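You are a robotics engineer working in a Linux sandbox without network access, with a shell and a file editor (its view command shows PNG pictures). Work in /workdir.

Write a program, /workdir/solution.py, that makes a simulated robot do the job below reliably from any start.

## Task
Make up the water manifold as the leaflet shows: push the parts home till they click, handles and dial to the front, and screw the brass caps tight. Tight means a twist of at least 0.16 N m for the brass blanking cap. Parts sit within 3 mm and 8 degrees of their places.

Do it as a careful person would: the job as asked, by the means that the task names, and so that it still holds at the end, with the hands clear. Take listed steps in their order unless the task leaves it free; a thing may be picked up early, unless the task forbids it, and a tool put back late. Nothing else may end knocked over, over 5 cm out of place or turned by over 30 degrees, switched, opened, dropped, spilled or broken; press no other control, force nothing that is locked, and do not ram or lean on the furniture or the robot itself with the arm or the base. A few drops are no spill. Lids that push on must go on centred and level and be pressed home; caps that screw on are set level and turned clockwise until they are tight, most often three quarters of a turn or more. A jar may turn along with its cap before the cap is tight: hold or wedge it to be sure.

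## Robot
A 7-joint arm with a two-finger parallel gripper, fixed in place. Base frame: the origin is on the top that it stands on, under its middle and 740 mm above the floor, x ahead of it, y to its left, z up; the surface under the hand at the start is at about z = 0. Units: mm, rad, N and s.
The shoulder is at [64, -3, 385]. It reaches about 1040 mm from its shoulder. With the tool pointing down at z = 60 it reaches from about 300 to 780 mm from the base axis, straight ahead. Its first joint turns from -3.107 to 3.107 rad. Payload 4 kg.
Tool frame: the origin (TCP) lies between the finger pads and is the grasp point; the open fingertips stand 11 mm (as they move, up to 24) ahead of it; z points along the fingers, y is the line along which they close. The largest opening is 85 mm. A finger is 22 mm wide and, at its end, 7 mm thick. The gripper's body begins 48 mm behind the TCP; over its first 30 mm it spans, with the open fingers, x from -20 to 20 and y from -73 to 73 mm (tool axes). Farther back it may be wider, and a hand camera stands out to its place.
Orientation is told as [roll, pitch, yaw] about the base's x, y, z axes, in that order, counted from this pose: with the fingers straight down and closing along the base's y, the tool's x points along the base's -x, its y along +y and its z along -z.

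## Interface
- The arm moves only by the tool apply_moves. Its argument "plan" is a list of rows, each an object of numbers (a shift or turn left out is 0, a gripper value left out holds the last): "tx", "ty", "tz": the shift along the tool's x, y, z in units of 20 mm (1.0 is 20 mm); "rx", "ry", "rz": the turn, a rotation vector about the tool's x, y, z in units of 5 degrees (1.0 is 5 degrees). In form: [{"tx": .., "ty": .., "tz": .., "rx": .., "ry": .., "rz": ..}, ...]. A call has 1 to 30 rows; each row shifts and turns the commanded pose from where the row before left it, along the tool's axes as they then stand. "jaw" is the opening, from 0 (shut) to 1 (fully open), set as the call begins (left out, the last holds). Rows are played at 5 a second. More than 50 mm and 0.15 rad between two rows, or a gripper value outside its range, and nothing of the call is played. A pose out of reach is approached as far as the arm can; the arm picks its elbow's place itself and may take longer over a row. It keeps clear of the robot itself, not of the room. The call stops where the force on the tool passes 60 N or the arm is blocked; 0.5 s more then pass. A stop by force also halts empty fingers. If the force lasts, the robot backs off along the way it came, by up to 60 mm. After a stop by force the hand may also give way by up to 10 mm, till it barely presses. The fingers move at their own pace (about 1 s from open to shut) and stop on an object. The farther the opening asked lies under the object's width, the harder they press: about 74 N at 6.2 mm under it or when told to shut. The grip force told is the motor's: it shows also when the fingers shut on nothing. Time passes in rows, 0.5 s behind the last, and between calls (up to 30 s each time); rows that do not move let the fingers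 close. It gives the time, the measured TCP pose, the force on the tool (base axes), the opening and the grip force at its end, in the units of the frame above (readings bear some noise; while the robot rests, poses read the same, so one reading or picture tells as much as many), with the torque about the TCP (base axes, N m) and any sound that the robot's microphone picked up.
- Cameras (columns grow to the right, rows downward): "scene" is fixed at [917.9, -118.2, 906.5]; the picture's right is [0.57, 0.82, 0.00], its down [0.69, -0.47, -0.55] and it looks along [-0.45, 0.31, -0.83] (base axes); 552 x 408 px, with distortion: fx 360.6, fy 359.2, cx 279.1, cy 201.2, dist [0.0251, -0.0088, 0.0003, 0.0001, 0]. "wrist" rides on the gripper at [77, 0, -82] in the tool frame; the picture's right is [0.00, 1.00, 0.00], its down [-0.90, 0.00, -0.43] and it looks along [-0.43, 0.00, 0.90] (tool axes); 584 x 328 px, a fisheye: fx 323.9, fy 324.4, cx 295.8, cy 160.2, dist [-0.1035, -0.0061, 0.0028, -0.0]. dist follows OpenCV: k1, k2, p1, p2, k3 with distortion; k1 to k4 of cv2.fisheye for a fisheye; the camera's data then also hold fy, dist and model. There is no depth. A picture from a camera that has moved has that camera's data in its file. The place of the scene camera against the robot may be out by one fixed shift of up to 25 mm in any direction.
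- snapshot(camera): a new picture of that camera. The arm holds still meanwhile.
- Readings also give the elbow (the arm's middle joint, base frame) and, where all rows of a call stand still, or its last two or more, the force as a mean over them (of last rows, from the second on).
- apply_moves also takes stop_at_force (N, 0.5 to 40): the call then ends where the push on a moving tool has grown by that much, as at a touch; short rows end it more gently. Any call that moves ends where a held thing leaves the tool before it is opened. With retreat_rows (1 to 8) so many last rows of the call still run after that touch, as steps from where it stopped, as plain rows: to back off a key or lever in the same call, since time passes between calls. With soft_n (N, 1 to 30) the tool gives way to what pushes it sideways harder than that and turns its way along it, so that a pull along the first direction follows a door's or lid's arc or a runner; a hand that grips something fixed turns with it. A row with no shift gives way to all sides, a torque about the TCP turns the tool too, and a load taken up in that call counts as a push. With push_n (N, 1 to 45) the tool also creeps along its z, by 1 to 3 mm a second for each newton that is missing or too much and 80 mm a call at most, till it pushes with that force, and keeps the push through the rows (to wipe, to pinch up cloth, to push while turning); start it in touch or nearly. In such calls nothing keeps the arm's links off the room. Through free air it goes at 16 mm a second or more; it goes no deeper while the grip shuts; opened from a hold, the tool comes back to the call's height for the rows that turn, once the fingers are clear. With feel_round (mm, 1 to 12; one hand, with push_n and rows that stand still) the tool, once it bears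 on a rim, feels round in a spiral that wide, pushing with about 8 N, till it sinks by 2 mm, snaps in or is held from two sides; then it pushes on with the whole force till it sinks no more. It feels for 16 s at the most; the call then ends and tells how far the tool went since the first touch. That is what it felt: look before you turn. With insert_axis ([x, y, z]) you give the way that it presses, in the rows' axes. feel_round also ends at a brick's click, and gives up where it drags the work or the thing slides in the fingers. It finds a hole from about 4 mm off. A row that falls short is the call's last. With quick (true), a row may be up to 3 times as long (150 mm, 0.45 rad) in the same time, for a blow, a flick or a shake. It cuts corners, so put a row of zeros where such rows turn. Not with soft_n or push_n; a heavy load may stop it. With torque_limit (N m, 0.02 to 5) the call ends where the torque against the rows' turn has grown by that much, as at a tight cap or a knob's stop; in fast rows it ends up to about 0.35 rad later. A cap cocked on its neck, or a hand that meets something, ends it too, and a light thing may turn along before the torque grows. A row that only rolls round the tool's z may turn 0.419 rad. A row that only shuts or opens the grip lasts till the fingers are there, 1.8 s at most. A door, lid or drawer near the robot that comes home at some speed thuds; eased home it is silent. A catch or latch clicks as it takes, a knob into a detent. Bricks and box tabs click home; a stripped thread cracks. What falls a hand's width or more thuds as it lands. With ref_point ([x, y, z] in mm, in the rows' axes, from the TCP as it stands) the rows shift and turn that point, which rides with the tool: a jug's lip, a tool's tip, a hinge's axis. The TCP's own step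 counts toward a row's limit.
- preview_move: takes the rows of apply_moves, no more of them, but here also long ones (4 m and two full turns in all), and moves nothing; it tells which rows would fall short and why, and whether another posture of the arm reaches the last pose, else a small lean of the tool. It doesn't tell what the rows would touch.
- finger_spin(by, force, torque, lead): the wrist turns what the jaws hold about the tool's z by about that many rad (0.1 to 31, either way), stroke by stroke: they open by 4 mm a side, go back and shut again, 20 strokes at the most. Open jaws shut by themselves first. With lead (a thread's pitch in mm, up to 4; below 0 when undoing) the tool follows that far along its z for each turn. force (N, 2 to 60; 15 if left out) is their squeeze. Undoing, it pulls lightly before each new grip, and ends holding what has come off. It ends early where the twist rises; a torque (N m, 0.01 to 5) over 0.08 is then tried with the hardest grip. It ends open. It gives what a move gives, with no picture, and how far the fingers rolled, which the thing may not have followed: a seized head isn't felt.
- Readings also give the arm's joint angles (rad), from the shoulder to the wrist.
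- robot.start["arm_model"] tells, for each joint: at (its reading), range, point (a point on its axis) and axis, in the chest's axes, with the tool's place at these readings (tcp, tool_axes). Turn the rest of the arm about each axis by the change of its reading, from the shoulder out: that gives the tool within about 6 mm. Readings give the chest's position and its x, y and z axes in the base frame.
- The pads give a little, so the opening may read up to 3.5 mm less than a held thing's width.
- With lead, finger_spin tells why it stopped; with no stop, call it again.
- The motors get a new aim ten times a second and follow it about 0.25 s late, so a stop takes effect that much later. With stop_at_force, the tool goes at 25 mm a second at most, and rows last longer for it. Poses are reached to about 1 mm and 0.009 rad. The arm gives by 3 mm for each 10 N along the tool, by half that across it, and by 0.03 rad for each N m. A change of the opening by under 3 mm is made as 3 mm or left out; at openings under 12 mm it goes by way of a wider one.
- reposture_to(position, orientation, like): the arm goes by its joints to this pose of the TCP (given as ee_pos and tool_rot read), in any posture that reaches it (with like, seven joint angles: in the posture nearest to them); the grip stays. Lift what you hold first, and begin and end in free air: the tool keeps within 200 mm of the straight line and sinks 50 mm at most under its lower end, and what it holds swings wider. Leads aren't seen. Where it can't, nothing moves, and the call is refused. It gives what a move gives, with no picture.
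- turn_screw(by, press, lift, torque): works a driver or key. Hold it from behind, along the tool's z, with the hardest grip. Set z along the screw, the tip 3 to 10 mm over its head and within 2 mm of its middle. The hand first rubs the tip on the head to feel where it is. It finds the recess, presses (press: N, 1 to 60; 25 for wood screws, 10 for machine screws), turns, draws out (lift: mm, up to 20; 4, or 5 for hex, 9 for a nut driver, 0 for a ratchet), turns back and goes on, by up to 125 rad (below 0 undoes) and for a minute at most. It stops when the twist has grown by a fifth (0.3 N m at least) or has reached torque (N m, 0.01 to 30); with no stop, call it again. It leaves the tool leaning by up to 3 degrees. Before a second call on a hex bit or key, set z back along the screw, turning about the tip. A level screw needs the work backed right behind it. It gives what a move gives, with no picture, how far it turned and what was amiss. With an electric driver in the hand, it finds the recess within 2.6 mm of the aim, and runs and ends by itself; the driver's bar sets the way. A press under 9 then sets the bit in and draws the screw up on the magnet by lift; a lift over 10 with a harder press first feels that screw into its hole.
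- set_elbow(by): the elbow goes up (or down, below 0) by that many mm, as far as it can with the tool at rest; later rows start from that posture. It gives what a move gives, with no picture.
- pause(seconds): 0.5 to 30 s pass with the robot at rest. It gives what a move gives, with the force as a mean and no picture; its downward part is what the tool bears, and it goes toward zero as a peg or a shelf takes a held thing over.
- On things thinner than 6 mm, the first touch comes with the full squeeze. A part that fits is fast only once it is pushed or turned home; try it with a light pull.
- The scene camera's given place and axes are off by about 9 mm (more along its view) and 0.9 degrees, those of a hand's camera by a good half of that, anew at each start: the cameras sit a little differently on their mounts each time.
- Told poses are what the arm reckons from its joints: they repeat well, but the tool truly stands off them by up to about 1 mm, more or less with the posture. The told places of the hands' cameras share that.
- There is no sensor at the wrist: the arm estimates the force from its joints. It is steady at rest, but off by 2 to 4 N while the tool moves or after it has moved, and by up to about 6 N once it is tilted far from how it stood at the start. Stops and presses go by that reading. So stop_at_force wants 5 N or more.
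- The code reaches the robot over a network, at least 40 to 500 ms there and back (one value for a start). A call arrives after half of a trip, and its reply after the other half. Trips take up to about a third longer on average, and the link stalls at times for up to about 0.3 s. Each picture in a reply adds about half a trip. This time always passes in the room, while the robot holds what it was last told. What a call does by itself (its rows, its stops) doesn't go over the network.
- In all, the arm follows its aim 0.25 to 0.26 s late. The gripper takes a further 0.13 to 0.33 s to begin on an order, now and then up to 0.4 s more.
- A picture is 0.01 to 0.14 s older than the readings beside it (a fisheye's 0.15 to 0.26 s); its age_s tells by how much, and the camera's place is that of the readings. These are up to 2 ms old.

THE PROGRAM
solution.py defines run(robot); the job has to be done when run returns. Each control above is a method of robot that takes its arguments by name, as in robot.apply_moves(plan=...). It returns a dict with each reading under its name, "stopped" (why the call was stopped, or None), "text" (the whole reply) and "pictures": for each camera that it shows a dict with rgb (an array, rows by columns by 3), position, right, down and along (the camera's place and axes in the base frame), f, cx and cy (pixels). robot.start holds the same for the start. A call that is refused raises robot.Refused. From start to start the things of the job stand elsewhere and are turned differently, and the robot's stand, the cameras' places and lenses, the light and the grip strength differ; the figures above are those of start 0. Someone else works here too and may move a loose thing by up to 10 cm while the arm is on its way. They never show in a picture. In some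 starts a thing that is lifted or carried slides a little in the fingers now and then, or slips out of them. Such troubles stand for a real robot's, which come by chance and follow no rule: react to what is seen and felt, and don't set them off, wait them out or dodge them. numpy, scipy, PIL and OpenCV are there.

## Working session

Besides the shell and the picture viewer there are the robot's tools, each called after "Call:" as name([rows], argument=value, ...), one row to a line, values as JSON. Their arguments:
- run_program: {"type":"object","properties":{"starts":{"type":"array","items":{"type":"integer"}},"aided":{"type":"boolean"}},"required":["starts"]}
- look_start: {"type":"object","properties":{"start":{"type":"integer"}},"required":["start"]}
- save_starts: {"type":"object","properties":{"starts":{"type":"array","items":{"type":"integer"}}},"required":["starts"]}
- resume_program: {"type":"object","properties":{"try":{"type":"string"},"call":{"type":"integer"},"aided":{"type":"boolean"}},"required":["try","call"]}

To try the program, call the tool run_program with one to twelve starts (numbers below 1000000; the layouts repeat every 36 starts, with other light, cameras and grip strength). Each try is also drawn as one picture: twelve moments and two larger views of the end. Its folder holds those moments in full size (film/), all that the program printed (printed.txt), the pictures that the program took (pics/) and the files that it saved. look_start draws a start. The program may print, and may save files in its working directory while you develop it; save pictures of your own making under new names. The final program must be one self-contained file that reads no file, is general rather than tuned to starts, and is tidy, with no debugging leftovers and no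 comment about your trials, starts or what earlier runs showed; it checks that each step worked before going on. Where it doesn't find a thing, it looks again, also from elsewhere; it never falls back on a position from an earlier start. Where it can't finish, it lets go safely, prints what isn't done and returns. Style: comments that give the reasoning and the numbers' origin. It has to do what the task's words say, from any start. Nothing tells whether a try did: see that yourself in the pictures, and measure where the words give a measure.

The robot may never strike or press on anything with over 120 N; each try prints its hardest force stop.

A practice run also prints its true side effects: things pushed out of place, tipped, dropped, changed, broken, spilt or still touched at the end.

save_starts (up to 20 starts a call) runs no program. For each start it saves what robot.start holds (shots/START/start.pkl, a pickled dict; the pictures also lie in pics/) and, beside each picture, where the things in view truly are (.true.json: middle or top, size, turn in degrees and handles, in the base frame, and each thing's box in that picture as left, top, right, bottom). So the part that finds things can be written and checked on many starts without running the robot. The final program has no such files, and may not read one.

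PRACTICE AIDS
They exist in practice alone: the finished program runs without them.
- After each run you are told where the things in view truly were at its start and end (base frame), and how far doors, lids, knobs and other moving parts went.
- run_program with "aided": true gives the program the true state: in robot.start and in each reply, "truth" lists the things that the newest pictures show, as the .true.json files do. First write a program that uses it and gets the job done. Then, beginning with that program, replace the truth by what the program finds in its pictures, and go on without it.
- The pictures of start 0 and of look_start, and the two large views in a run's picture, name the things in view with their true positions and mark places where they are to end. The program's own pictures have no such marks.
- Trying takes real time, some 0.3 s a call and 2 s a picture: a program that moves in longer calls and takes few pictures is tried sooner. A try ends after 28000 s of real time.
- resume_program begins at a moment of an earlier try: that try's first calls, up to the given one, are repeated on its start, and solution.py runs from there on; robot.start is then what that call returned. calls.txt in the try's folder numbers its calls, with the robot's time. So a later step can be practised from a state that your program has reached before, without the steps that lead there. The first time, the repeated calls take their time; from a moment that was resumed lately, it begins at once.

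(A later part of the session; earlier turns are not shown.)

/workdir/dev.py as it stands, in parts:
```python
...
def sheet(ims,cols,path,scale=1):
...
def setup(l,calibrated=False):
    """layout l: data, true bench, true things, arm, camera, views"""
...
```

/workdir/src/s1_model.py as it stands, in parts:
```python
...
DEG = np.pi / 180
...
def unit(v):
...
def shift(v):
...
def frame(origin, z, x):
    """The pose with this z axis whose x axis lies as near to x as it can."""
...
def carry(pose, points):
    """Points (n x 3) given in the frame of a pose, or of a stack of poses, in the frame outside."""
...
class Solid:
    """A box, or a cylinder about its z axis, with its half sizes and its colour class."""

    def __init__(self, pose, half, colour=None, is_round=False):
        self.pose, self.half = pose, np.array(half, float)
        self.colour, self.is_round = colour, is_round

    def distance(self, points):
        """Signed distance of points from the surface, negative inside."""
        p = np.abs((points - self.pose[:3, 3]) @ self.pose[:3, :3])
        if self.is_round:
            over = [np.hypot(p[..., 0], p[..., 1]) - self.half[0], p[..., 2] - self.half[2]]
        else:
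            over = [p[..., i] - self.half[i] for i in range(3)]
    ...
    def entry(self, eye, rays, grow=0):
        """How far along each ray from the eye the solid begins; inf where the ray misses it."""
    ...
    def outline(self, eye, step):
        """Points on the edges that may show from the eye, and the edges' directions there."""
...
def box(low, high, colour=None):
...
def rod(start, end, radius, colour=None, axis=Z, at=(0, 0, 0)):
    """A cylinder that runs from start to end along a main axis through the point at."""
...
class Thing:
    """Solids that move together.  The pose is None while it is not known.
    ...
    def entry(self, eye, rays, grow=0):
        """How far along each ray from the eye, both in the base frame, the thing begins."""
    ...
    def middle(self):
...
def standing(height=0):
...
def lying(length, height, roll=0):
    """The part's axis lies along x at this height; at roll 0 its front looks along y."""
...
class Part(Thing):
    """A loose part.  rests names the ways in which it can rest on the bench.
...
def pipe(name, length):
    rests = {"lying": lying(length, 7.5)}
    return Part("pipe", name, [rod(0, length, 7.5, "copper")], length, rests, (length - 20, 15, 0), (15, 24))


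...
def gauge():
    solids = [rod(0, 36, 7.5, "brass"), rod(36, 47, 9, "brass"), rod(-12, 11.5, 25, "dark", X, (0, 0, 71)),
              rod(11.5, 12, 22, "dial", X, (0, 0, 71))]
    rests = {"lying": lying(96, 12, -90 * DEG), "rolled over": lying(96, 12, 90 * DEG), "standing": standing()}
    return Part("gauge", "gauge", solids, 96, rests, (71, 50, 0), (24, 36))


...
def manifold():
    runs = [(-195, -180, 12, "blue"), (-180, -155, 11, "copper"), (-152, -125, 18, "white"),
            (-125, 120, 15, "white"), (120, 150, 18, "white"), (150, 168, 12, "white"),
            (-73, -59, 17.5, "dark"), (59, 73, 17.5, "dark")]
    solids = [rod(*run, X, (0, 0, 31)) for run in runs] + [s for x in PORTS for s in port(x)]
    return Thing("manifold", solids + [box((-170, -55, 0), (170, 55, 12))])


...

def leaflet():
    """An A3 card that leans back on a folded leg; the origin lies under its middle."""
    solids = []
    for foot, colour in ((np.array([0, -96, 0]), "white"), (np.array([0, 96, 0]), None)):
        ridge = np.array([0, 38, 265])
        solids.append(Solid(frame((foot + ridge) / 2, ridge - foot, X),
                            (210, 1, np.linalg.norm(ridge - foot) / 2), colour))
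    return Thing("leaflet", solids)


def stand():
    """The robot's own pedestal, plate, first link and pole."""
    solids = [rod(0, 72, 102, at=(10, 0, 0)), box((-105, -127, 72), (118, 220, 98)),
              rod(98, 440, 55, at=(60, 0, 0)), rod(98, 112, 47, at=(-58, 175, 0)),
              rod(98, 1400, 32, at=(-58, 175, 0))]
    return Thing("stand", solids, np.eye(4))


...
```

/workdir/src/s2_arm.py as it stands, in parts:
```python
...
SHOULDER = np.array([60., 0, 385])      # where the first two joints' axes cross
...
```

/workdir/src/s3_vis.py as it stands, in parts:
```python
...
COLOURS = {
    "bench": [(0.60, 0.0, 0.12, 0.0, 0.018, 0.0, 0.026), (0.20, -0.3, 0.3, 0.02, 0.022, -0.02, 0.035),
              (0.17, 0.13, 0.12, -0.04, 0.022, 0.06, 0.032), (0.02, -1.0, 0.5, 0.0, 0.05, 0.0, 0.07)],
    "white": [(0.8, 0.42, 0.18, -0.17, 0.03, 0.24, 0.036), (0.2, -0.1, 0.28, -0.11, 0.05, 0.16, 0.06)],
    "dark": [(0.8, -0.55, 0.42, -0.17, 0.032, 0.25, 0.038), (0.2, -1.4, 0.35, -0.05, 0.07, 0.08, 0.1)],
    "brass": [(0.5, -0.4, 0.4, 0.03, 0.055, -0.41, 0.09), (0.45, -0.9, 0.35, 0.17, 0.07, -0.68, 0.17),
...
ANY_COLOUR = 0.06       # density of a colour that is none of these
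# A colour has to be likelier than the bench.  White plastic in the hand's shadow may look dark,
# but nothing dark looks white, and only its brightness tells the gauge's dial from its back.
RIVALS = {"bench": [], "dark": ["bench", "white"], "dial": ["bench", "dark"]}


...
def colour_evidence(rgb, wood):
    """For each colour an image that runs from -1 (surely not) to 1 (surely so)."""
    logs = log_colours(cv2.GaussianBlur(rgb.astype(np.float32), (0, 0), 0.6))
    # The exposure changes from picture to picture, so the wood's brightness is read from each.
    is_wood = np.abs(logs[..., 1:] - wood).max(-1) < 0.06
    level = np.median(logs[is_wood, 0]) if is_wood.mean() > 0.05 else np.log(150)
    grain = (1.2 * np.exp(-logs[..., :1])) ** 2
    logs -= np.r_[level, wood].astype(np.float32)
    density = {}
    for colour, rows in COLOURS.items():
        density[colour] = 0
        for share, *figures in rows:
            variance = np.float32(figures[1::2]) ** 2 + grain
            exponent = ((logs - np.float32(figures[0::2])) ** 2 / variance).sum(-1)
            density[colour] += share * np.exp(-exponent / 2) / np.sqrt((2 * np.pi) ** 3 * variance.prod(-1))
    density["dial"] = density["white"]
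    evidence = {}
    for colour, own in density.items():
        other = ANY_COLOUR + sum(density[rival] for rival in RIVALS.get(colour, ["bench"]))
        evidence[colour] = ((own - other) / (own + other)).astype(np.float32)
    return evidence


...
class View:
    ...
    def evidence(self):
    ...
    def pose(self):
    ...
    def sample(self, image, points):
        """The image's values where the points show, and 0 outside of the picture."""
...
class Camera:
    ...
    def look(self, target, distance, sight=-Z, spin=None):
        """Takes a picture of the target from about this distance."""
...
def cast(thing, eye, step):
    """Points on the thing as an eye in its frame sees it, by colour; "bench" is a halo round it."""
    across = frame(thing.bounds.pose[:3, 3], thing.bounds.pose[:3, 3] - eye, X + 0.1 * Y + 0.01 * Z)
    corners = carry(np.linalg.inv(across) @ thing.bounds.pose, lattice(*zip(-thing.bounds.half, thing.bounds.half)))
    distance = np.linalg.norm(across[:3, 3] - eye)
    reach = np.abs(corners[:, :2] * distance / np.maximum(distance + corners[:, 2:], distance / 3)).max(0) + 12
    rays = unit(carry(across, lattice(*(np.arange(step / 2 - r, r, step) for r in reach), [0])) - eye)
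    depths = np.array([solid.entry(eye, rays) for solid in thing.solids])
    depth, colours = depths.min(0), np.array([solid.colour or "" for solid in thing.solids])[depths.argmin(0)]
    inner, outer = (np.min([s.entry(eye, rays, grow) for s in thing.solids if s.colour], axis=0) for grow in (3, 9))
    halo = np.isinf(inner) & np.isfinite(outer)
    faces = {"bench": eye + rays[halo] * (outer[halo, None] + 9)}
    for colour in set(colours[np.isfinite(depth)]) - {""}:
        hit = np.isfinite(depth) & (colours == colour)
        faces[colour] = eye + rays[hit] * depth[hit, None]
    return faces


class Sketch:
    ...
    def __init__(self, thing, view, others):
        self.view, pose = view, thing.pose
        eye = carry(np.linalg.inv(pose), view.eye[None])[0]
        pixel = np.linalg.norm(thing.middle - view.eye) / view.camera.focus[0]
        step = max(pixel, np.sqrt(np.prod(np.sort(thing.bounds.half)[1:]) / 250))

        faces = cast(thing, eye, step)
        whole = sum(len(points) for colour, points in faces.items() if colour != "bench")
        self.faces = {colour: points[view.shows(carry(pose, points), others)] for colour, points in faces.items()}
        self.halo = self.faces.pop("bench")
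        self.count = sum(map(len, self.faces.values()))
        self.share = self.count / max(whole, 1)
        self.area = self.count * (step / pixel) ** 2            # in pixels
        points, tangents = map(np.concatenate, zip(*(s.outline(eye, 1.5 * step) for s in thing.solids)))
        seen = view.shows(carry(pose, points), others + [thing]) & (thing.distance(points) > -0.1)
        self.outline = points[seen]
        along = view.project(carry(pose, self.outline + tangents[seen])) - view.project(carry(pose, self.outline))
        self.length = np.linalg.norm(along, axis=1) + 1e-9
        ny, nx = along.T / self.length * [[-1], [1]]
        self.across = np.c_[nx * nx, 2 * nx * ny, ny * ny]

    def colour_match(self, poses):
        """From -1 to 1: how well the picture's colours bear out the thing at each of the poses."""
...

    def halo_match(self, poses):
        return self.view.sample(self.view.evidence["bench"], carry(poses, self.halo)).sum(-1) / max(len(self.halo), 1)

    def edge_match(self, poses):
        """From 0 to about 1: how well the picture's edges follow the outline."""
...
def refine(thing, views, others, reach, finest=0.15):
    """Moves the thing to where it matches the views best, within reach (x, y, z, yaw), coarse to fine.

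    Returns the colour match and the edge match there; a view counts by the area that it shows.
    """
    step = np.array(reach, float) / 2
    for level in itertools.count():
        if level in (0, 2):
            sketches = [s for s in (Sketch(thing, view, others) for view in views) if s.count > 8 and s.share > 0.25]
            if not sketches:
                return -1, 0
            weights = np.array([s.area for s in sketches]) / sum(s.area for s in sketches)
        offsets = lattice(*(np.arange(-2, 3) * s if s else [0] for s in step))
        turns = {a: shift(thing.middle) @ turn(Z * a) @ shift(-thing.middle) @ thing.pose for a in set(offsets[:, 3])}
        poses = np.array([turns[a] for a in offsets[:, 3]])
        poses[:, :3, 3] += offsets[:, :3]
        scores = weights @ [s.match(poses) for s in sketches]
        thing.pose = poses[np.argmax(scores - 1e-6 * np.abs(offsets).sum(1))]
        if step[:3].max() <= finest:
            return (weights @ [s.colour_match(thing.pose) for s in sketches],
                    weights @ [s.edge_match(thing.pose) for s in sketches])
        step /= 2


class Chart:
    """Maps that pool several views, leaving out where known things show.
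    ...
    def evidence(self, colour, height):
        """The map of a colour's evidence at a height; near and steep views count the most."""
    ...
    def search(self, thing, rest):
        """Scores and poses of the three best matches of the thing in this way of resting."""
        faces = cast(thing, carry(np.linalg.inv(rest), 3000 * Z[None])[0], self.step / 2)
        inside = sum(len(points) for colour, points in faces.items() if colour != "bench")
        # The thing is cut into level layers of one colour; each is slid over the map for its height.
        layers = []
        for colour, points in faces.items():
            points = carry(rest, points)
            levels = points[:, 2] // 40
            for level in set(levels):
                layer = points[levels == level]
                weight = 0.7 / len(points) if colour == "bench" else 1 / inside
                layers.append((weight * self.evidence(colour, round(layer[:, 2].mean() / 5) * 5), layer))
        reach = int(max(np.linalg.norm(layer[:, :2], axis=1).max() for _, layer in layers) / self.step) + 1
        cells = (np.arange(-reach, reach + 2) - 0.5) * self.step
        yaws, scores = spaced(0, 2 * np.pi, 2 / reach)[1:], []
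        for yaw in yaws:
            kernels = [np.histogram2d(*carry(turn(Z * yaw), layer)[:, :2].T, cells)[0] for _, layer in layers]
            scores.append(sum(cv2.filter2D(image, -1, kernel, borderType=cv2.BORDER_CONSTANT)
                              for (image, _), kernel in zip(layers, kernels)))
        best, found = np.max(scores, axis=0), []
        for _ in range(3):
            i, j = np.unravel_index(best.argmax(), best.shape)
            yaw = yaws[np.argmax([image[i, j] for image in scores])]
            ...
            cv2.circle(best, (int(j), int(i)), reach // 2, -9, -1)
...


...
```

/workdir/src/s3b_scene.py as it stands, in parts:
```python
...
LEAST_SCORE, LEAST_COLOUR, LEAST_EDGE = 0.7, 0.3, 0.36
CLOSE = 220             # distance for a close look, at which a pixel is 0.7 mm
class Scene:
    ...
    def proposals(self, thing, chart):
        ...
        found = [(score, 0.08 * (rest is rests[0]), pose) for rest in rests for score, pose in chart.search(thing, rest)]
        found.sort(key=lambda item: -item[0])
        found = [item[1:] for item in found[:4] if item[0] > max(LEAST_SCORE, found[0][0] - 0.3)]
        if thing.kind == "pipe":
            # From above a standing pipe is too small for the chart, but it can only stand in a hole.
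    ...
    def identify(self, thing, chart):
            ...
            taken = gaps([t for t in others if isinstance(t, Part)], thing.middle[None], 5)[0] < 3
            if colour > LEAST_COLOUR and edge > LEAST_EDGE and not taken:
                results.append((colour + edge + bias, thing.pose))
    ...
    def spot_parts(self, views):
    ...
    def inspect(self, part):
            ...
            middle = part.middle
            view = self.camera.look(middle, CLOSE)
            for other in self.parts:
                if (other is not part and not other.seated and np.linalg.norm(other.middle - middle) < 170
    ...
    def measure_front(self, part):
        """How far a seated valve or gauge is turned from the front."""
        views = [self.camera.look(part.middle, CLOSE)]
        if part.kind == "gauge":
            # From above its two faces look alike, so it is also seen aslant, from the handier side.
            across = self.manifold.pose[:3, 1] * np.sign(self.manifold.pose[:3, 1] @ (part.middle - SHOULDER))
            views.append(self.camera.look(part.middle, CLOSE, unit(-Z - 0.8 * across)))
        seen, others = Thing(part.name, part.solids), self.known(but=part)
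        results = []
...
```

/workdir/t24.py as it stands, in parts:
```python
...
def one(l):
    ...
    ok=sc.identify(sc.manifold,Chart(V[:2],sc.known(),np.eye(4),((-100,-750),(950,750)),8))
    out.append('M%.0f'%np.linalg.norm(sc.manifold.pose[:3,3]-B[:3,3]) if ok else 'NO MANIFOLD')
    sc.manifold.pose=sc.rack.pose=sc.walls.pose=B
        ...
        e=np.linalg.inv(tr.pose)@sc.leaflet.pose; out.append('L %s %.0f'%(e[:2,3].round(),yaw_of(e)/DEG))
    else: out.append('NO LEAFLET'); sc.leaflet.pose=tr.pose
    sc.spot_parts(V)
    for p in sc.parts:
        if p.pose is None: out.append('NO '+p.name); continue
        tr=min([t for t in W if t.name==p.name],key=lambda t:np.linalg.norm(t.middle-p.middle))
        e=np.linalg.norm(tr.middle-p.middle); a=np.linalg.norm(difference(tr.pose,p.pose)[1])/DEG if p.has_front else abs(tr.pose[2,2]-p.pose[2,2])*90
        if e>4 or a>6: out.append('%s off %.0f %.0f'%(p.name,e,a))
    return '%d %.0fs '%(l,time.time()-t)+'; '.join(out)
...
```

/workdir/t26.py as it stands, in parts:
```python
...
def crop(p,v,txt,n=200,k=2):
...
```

View /workdir/v/a.png

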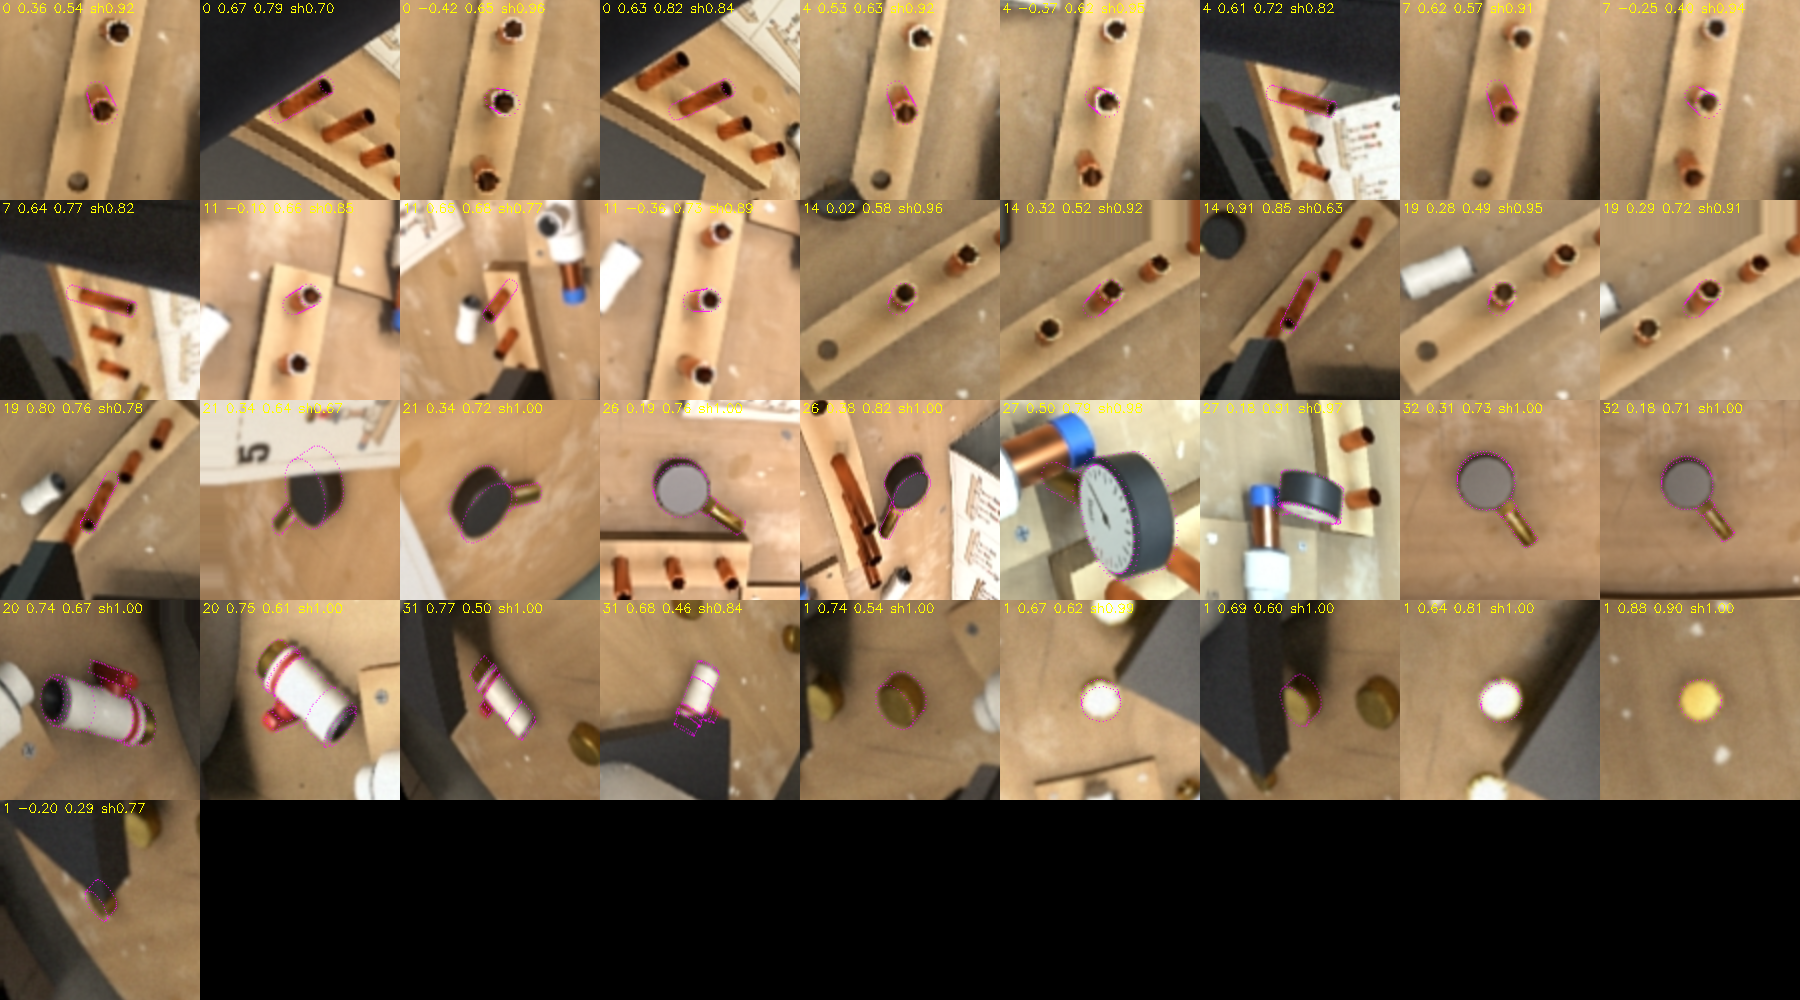

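View /workdir/v/b.png

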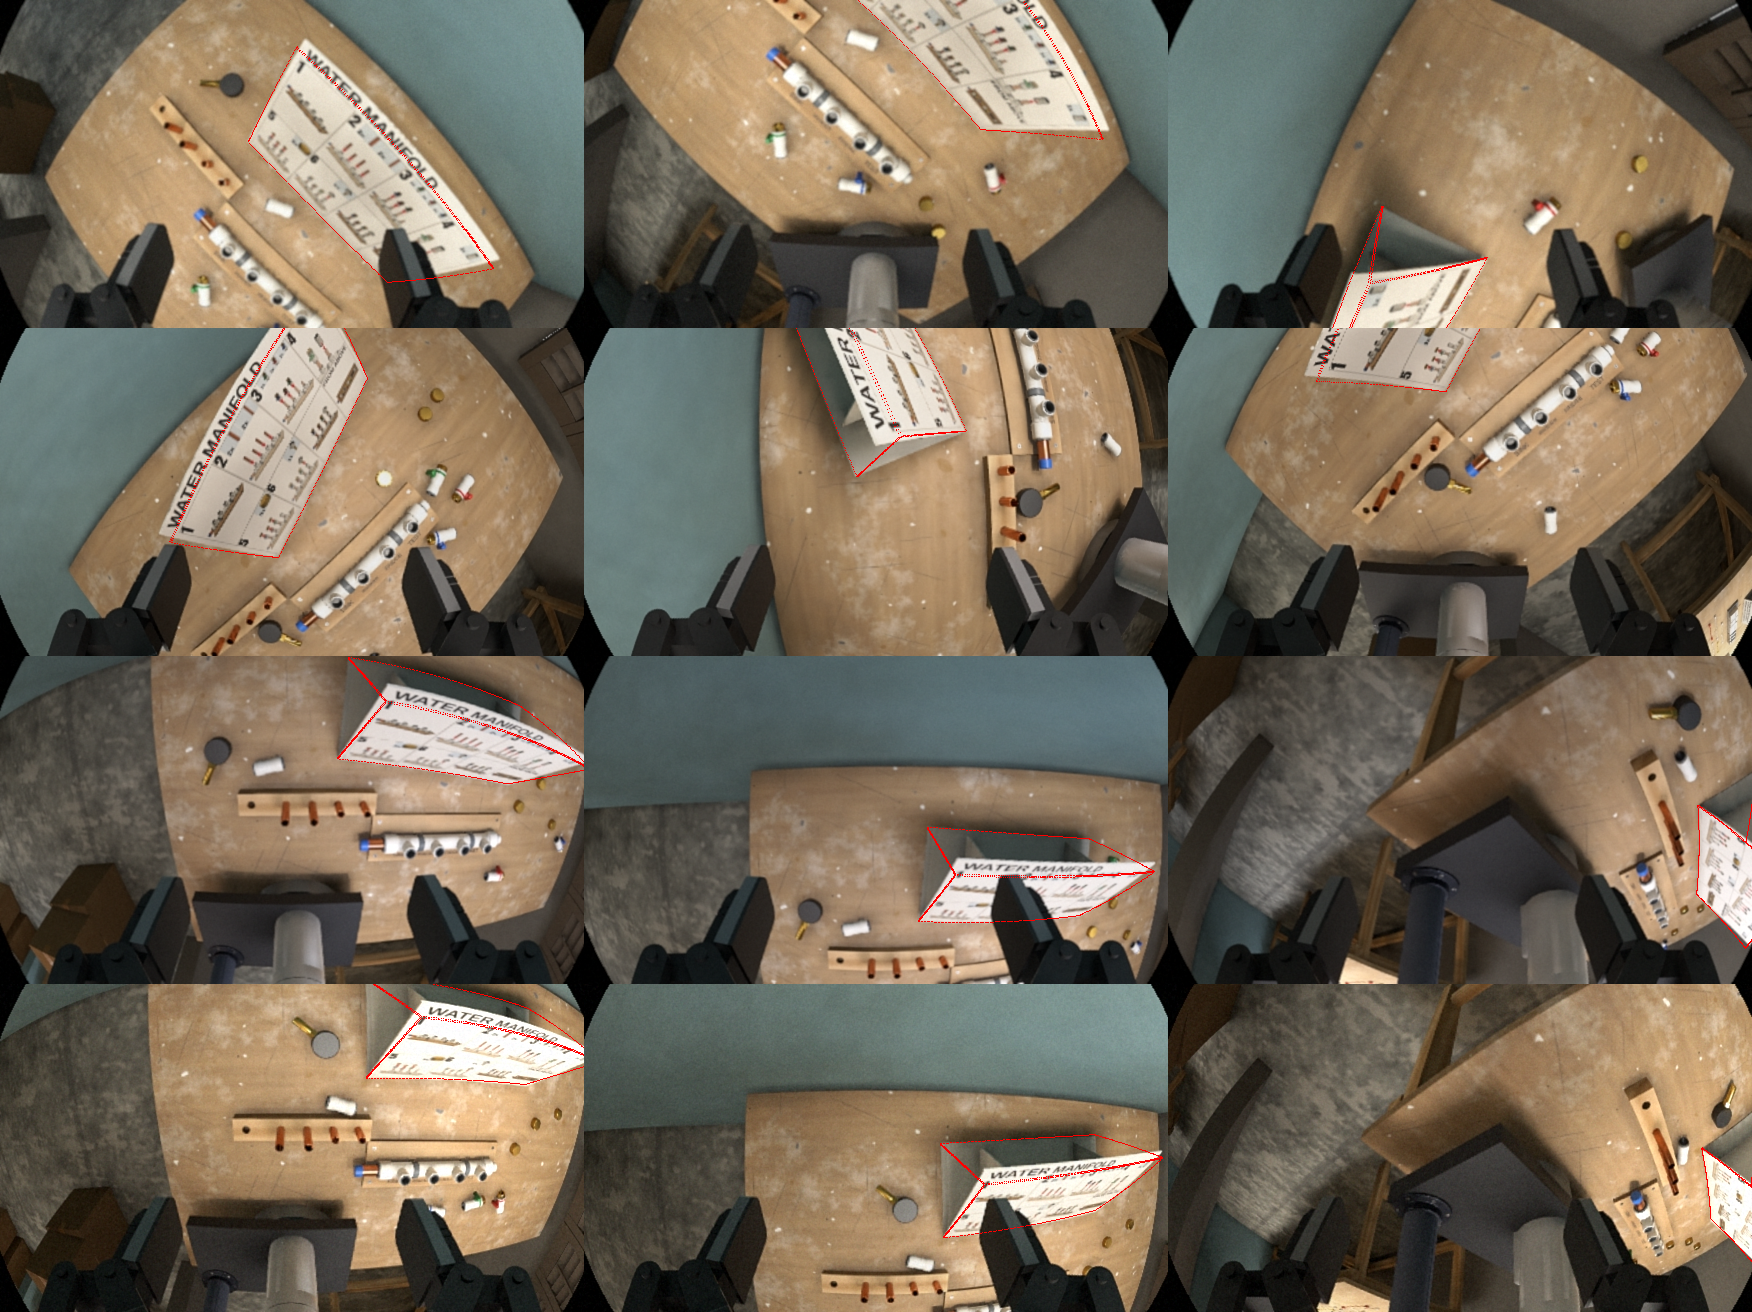

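```bash
cd /workdir && python - <<'EOF'
s=open('src/s1_model.py').read()
s=s.replace('''    """A box, or a cylinder about its z axis, with its half sizes and its colour class."""
''','''    """A box, or a cylinder about its z axis, with its half sizes and its colour class.

    Of a "plain" solid only the outline is matched in pictures, and of one without a colour nothing.
    """
''')
s=s.replace('''    rests = {"lying": lying(length, 7.5)}
    return Part("pipe", name, [rod(0, length, 7.5, "copper")], length, rests, (length - 20, 15, 0), (15, 24))''','''    # Its ends show a dark bore in a glinting rim.
    solids = [rod(0, 0.1, 7.5, "plain"), rod(0.1, length - 0.1, 7.5, "copper"), rod(length - 0.1, length, 7.5, "plain")]
    return Part("pipe", name, solids, length, {"lying": lying(length, 7.5)}, (length - 20, 15, 0), (15, 24))''')
s=s.replace('''{"lying": lying(96, 12, -90 * DEG), "rolled over": lying(96, 12, 90 * DEG), "standing": standing()}''','''{"lying": lying(96, 12, -90 * DEG), "standing": standing()}''')
s=s.replace('[box((-170, -55, 0), (170, 55, 12))])','[box((-170, -55, 0), (170, 55, 12), "plain")])')
a=s.index('def leaflet():'); b=s.index('def stand():')
s=s[:a]+'''def leaflet():
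    """An A3 card that leans back by 30 degrees on two gussets; the origin lies under its middle."""
    foot, ridge = np.array([0, -96, 0]), np.array([0, 57, 265])
    card = Solid(frame((foot + ridge) / 2, ridge - foot, X), (210, 1, 153), "white")
    steps = [box((-208, -94 + 0.577 * (z + 30), z), (208, 96 - 0.147 * z, z + 30)) for z in range(0, 240, 30)]
    return Thing("leaflet", [card] + steps)


'''+s[b:]
open('src/s1_model.py','w').write(s)

s=open('src/s3_vis.py').read()
s=s.replace('''    "dark": [(0.8''','''    "dial": [(1.0, 0.2, 0.3, -0.17, 0.03, 0.24, 0.04)],
    "dark": [(0.8''')
s=s.replace('''# A colour has to be likelier than the bench.  White plastic in the hand's shadow may look dark,
# but nothing dark looks white, and only its brightness tells the gauge's dial from its back.
RIVALS = {"bench": [], "dark": ["bench", "white"], "dial": ["bench", "dark"]}
''','''# A colour only has to be likelier than the bench, since white in shade may look like dark in glare.
# But the gauge's dial has to be told from its back.
RIVALS = {"bench": [], "dial": ["bench", "dark"]}
''').replace('''    density["dial"] = density["white"]
''','')
s=s.replace('''    inner, outer = (np.min([s.entry(eye, rays, grow) for s in thing.solids if s.colour], axis=0) for grow in (3, 9))
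''','''    inner, outer = (np.min([s.entry(eye, rays, grow) for s in thing.solids if s.colour in COLOURS], axis=0)
                    for grow in (3, 9))
''').replace('''set(colours[np.isfinite(depth)]) - {""}:''','''sorted(set(colours[np.isfinite(depth)]) & set(COLOURS)):''')
s=s.replace('''zip(*(s.outline(eye, 1.5 * step) for s in thing.solids)))''','''zip(*(s.outline(eye, 1.5 * step) for s in thing.solids if s.colour)))''')
s=s.replace('''    def halo_match(self, poses):''','''    def verdict(self, pose):
        """The colour match, held down where one of the thing's main colours is lacking."""
        each = [self.view.sample(self.view.evidence[c], carry(pose, p)).mean()
                for c, p in self.faces.items() if len(p) > self.count / 8]
        return min(self.colour_match(pose), min(each) + 0.8)

    def halo_match(self, poses):''')
s=s.replace("return (weights @ [s.colour_match(thing.pose) for s in sketches],\n                    weights @ [s.edge_match(thing.pose) for s in sketches])","return weights @ [(s.verdict(thing.pose), s.edge_match(thing.pose)) for s in sketches]")
s=s.replace('''        inside = sum(len(points) for colour, points in faces.items() if colour != "bench")
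''','''        # A colour counts by the root of its area, so that a small handle tells the valves apart.
        inside = sum(np.sqrt(len(points)) for colour, points in faces.items() if colour != "bench")
''').replace("else 1 / inside","else 1 / (inside * np.sqrt(len(points)))")
open('src/s3_vis.py','w').write(s)
s=open('src/s3b_scene.py').read()
s=s.replace('''        views = [self.camera.look(part.middle, CLOSE)]
        if part.kind == "gauge":
            # From above its two faces look alike, so it is also seen aslant, from the handier side.
            across = self.manifold.pose[:3, 1] * np.sign(self.manifold.pose[:3, 1] @ (part.middle - SHOULDER))
            views.append(self.camera.look(part.middle, CLOSE, unit(-Z - 0.8 * across)))
''','''        # From straight above a valve's lever shows best, but the gauge's two faces do not show at all.
        slants = (-0.6, 0.6) if part.kind == "gauge" else (0,)
        views = [self.camera.look(part.middle, CLOSE, unit(slant * self.manifold.pose[:3, 1] - Z)) for slant in slants]
''')
s=s.replace('''            view = self.camera.look(middle, CLOSE)
''','''            # From straight above a standing pipe would show no copper.
            slant = 0.45 * (part.kind == "pipe" and part.pose[2, 2] > 0.5)
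            view = self.camera.look(middle, CLOSE, unit(-Z - slant * unit((middle - SHOULDER) * [1, 1, 0])))
''')
s=s.replace('''        found.sort(key=lambda item: -item[0])
        found = [item''','''        found.sort(key=lambda item: -item[0])
        self.dbg = [round(float(f[0]), 2) for f in found[:4]]
        found = [item''').replace('''            if colour > LEAST_COLOUR and''','''            self.dbg.append((round(float(colour), 2), round(float(edge), 2)))
            if colour > LEAST_COLOUR and''')
open('src/s3b_scene.py','w').write(s)
s=open('t24.py').read()
s=s.replace("    sc.spot_parts(V)\n","""    idf=sc.identify
    def wrap(t,c): r=idf(t,c); t.dbg=sc.dbg; return r
    sc.identify=wrap
    sc.spot_parts(V)
""").replace("out.append('NO '+p.name)","out.append('NO '+p.name+str(p.dbg))").replace("(p.name,e,a))","(p.name,e,a)+str(p.dbg))").replace("'NO MANIFOLD'","'NO MANIFOLD'+str(sc.dbg)").replace("'NO LEAFLET'","'NO LEAFLET'+str(sc.dbg)")
open('t24.py','w').write(s)
EOF
export OMP_NUM_THREADS=1 OPENBLAS_NUM_THREADS=1; time python t24.py "[0,1,2,4,5,6,9,10,11,14,19,20,21,26,27,31,32,33]"
```

```text
0 24s M1; L [1. 2.] 0
1 24s M1; L [-2. -1.] -0; NO cap[0.67, 0.67, 0.56, 0.56]
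2 20s NO MANIFOLD[0.67, 0.42, 0.41]; L [-1.  1.] -0
4 20s M1; L [0. 0.] 0; NO short pipe[0.43, 0.42, 0.41, (-1.0, 0.92), (-1.0, 0.0), (-1.0, 0.0), (-0.13, 0.65), (-1.0, 0.0)]
5 21s NO MANIFOLD[0.66, 0.49, 0.42]; L [ 2. -3.] -1
6 22s M0; L [ 1. -1.] 0; cap off 1 180[1.29, 1.28, 1.24, 1.22, (0.75, 0.67), (0.75, 0.67), (0.83, 0.27), (0.79, 0.76)]
9 23s NO MANIFOLD[0.68, 0.46, 0.43]; L [-40.   0.] -0
10 22s M1; L [ 2. -1.] 0
11 21s M1; L [1. 1.] -0; NO short pipe[0.4, 0.4, 0.4, (-1.0, 0.85), (-1.0, 0.0), (-1.0, 0.0), (0.16, 0.78), (-1.0, 0.0)]
14 23s M1; L [ 1. -2.] -0; long pipe off 100 0[0.37, 0.37, 0.36, (-1.0, 0.84), (0.35, 0.56), (-1.0, 0.0), (0.42, 0.29), (0.5, 0.43)]; short pipe off 94 0[0.43, 0.42, 0.4, (-1.0, 0.0), (0.43, 0.73), (-1.0, 0.0), (-1.0, 0.0), (-1.0, 0.0)]
19 21s M1; L [-1. -1.] -0; long pipe off 96 0[0.38, 0.35, 0.34, (-1.0, 0.29), (0.56, 0.5), (-1.0, 0.0), (0.37, 0.29), (0.54, 0.55)]; short pipe off 95 0[0.41, 0.39, 0.38, (-1.0, 0.26), (0.75, 0.6), (-1.0, 0.0), (-1.0, 0.0), (-1.0, 0.0)]
20 24s M1; L [-0. -0.] 0; NO red valve[0.81, 0.8, 0.76, 0.7, (-0.01, 0.49), (0.12, 0.59), (-0.07, 0.27), (-0.2, 0.3)]
21 21s M2; L [ 0. -1.] -0
26 22s M2; L [ 1. -1.] -0
27 20s NO MANIFOLD[0.58, 0.44, 0.42]; L [ 2. -1.] 0; NO gauge[1.19, 0.83, 0.81, 0.34, (0.11, 0.78)]
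31 20s M1; L [ 0. -1.] 0; NO red valve[0.76, 0.71, 0.71, 0.68, (-0.19, 0.6), (-0.1, 0.28), (0.11, 0.28)]
32 22s NO MANIFOLD[0.67, 0.51, 0.39]; L [-11.  -0.] 0
33 23s NO MANIFOLD[0.66, 0.46, 0.34]; L [70. -0.] -0
real	3m23.011s
user	6m34.267s
sys	0m0.976s
```

```bash
cd /workdir && cat > t27.py <<'EOF'
from dev import *
from t24 import kit
from t26 import crop
ims=[]
for l,n in [(20,'red valve'),(31,'red valve'),(1,'cap'),(27,'gauge')]:
    d,B,W,arm,cam,V=setup(l,True); V=[v for v in V if not v.label.startswith('hover')]
    p=min([t for t in W if t.name==n],key=lambda t:np.linalg.norm(t.middle))
    print(l,p.middle,carry(np.linalg.inv(B),p.middle[None]))
    known=[t for t in W if not isinstance(t,Part) and t.kind!='room']
    ch=Chart(V,known,shift(p.middle*[1,1,0]),((-70,-70),(70,70)),3.5)
    print([ (round(s,2),(q[:2,3]-p.pose[:2,3]).round()) for s,q in ch.search(p,p.rests[p.rest])])
    row=[]
    for v,m in zip(V,ch.masks):
        if v.sample(m,p.middle[None])[0]>0.5:
            v.rgb=(v.rgb*(0.5+0.5*m[...,None])).astype(np.uint8); row.append(crop(p,v,v.label))
    row=(row+[row[0]*0]*5)[:5]
    for c in ('bench','white','red' if 'red' in n else 'polished'): row.append(cv2.cvtColor(cv2.resize(((ch.evidence(c,20)+1)*127).astype(np.uint8),(200,200),interpolation=0),cv2.COLOR_GRAY2RGB))
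    ims+=row
sheet(ims,8,'v/a.png')
EOF
python t27.py
```

```text
20 [167.42 -67.53  12.89] [[213.08 -45.47  12.89]]
[(np.float64(0.63), array([ 7., -1.])), (np.float64(0.44), array([-25.,  22.])), (np.float64(0.3), array([-16.,  13.]))]
31 [ 117.34 -162.47   12.89] [[412.48 -15.19  12.89]]
[(np.float64(0.41), array([-1.,  2.])), (np.float64(0.37), array([4., 7.])), (np.float64(0.21), array([ 10., -21.]))]Traceback (most recent call last):
  File "/workdir/t27.py", line 16, in <module>
    row=(row+[row[0]*0]*5)[:5]
              ~~~^^^
IndexError: list index out of range
```

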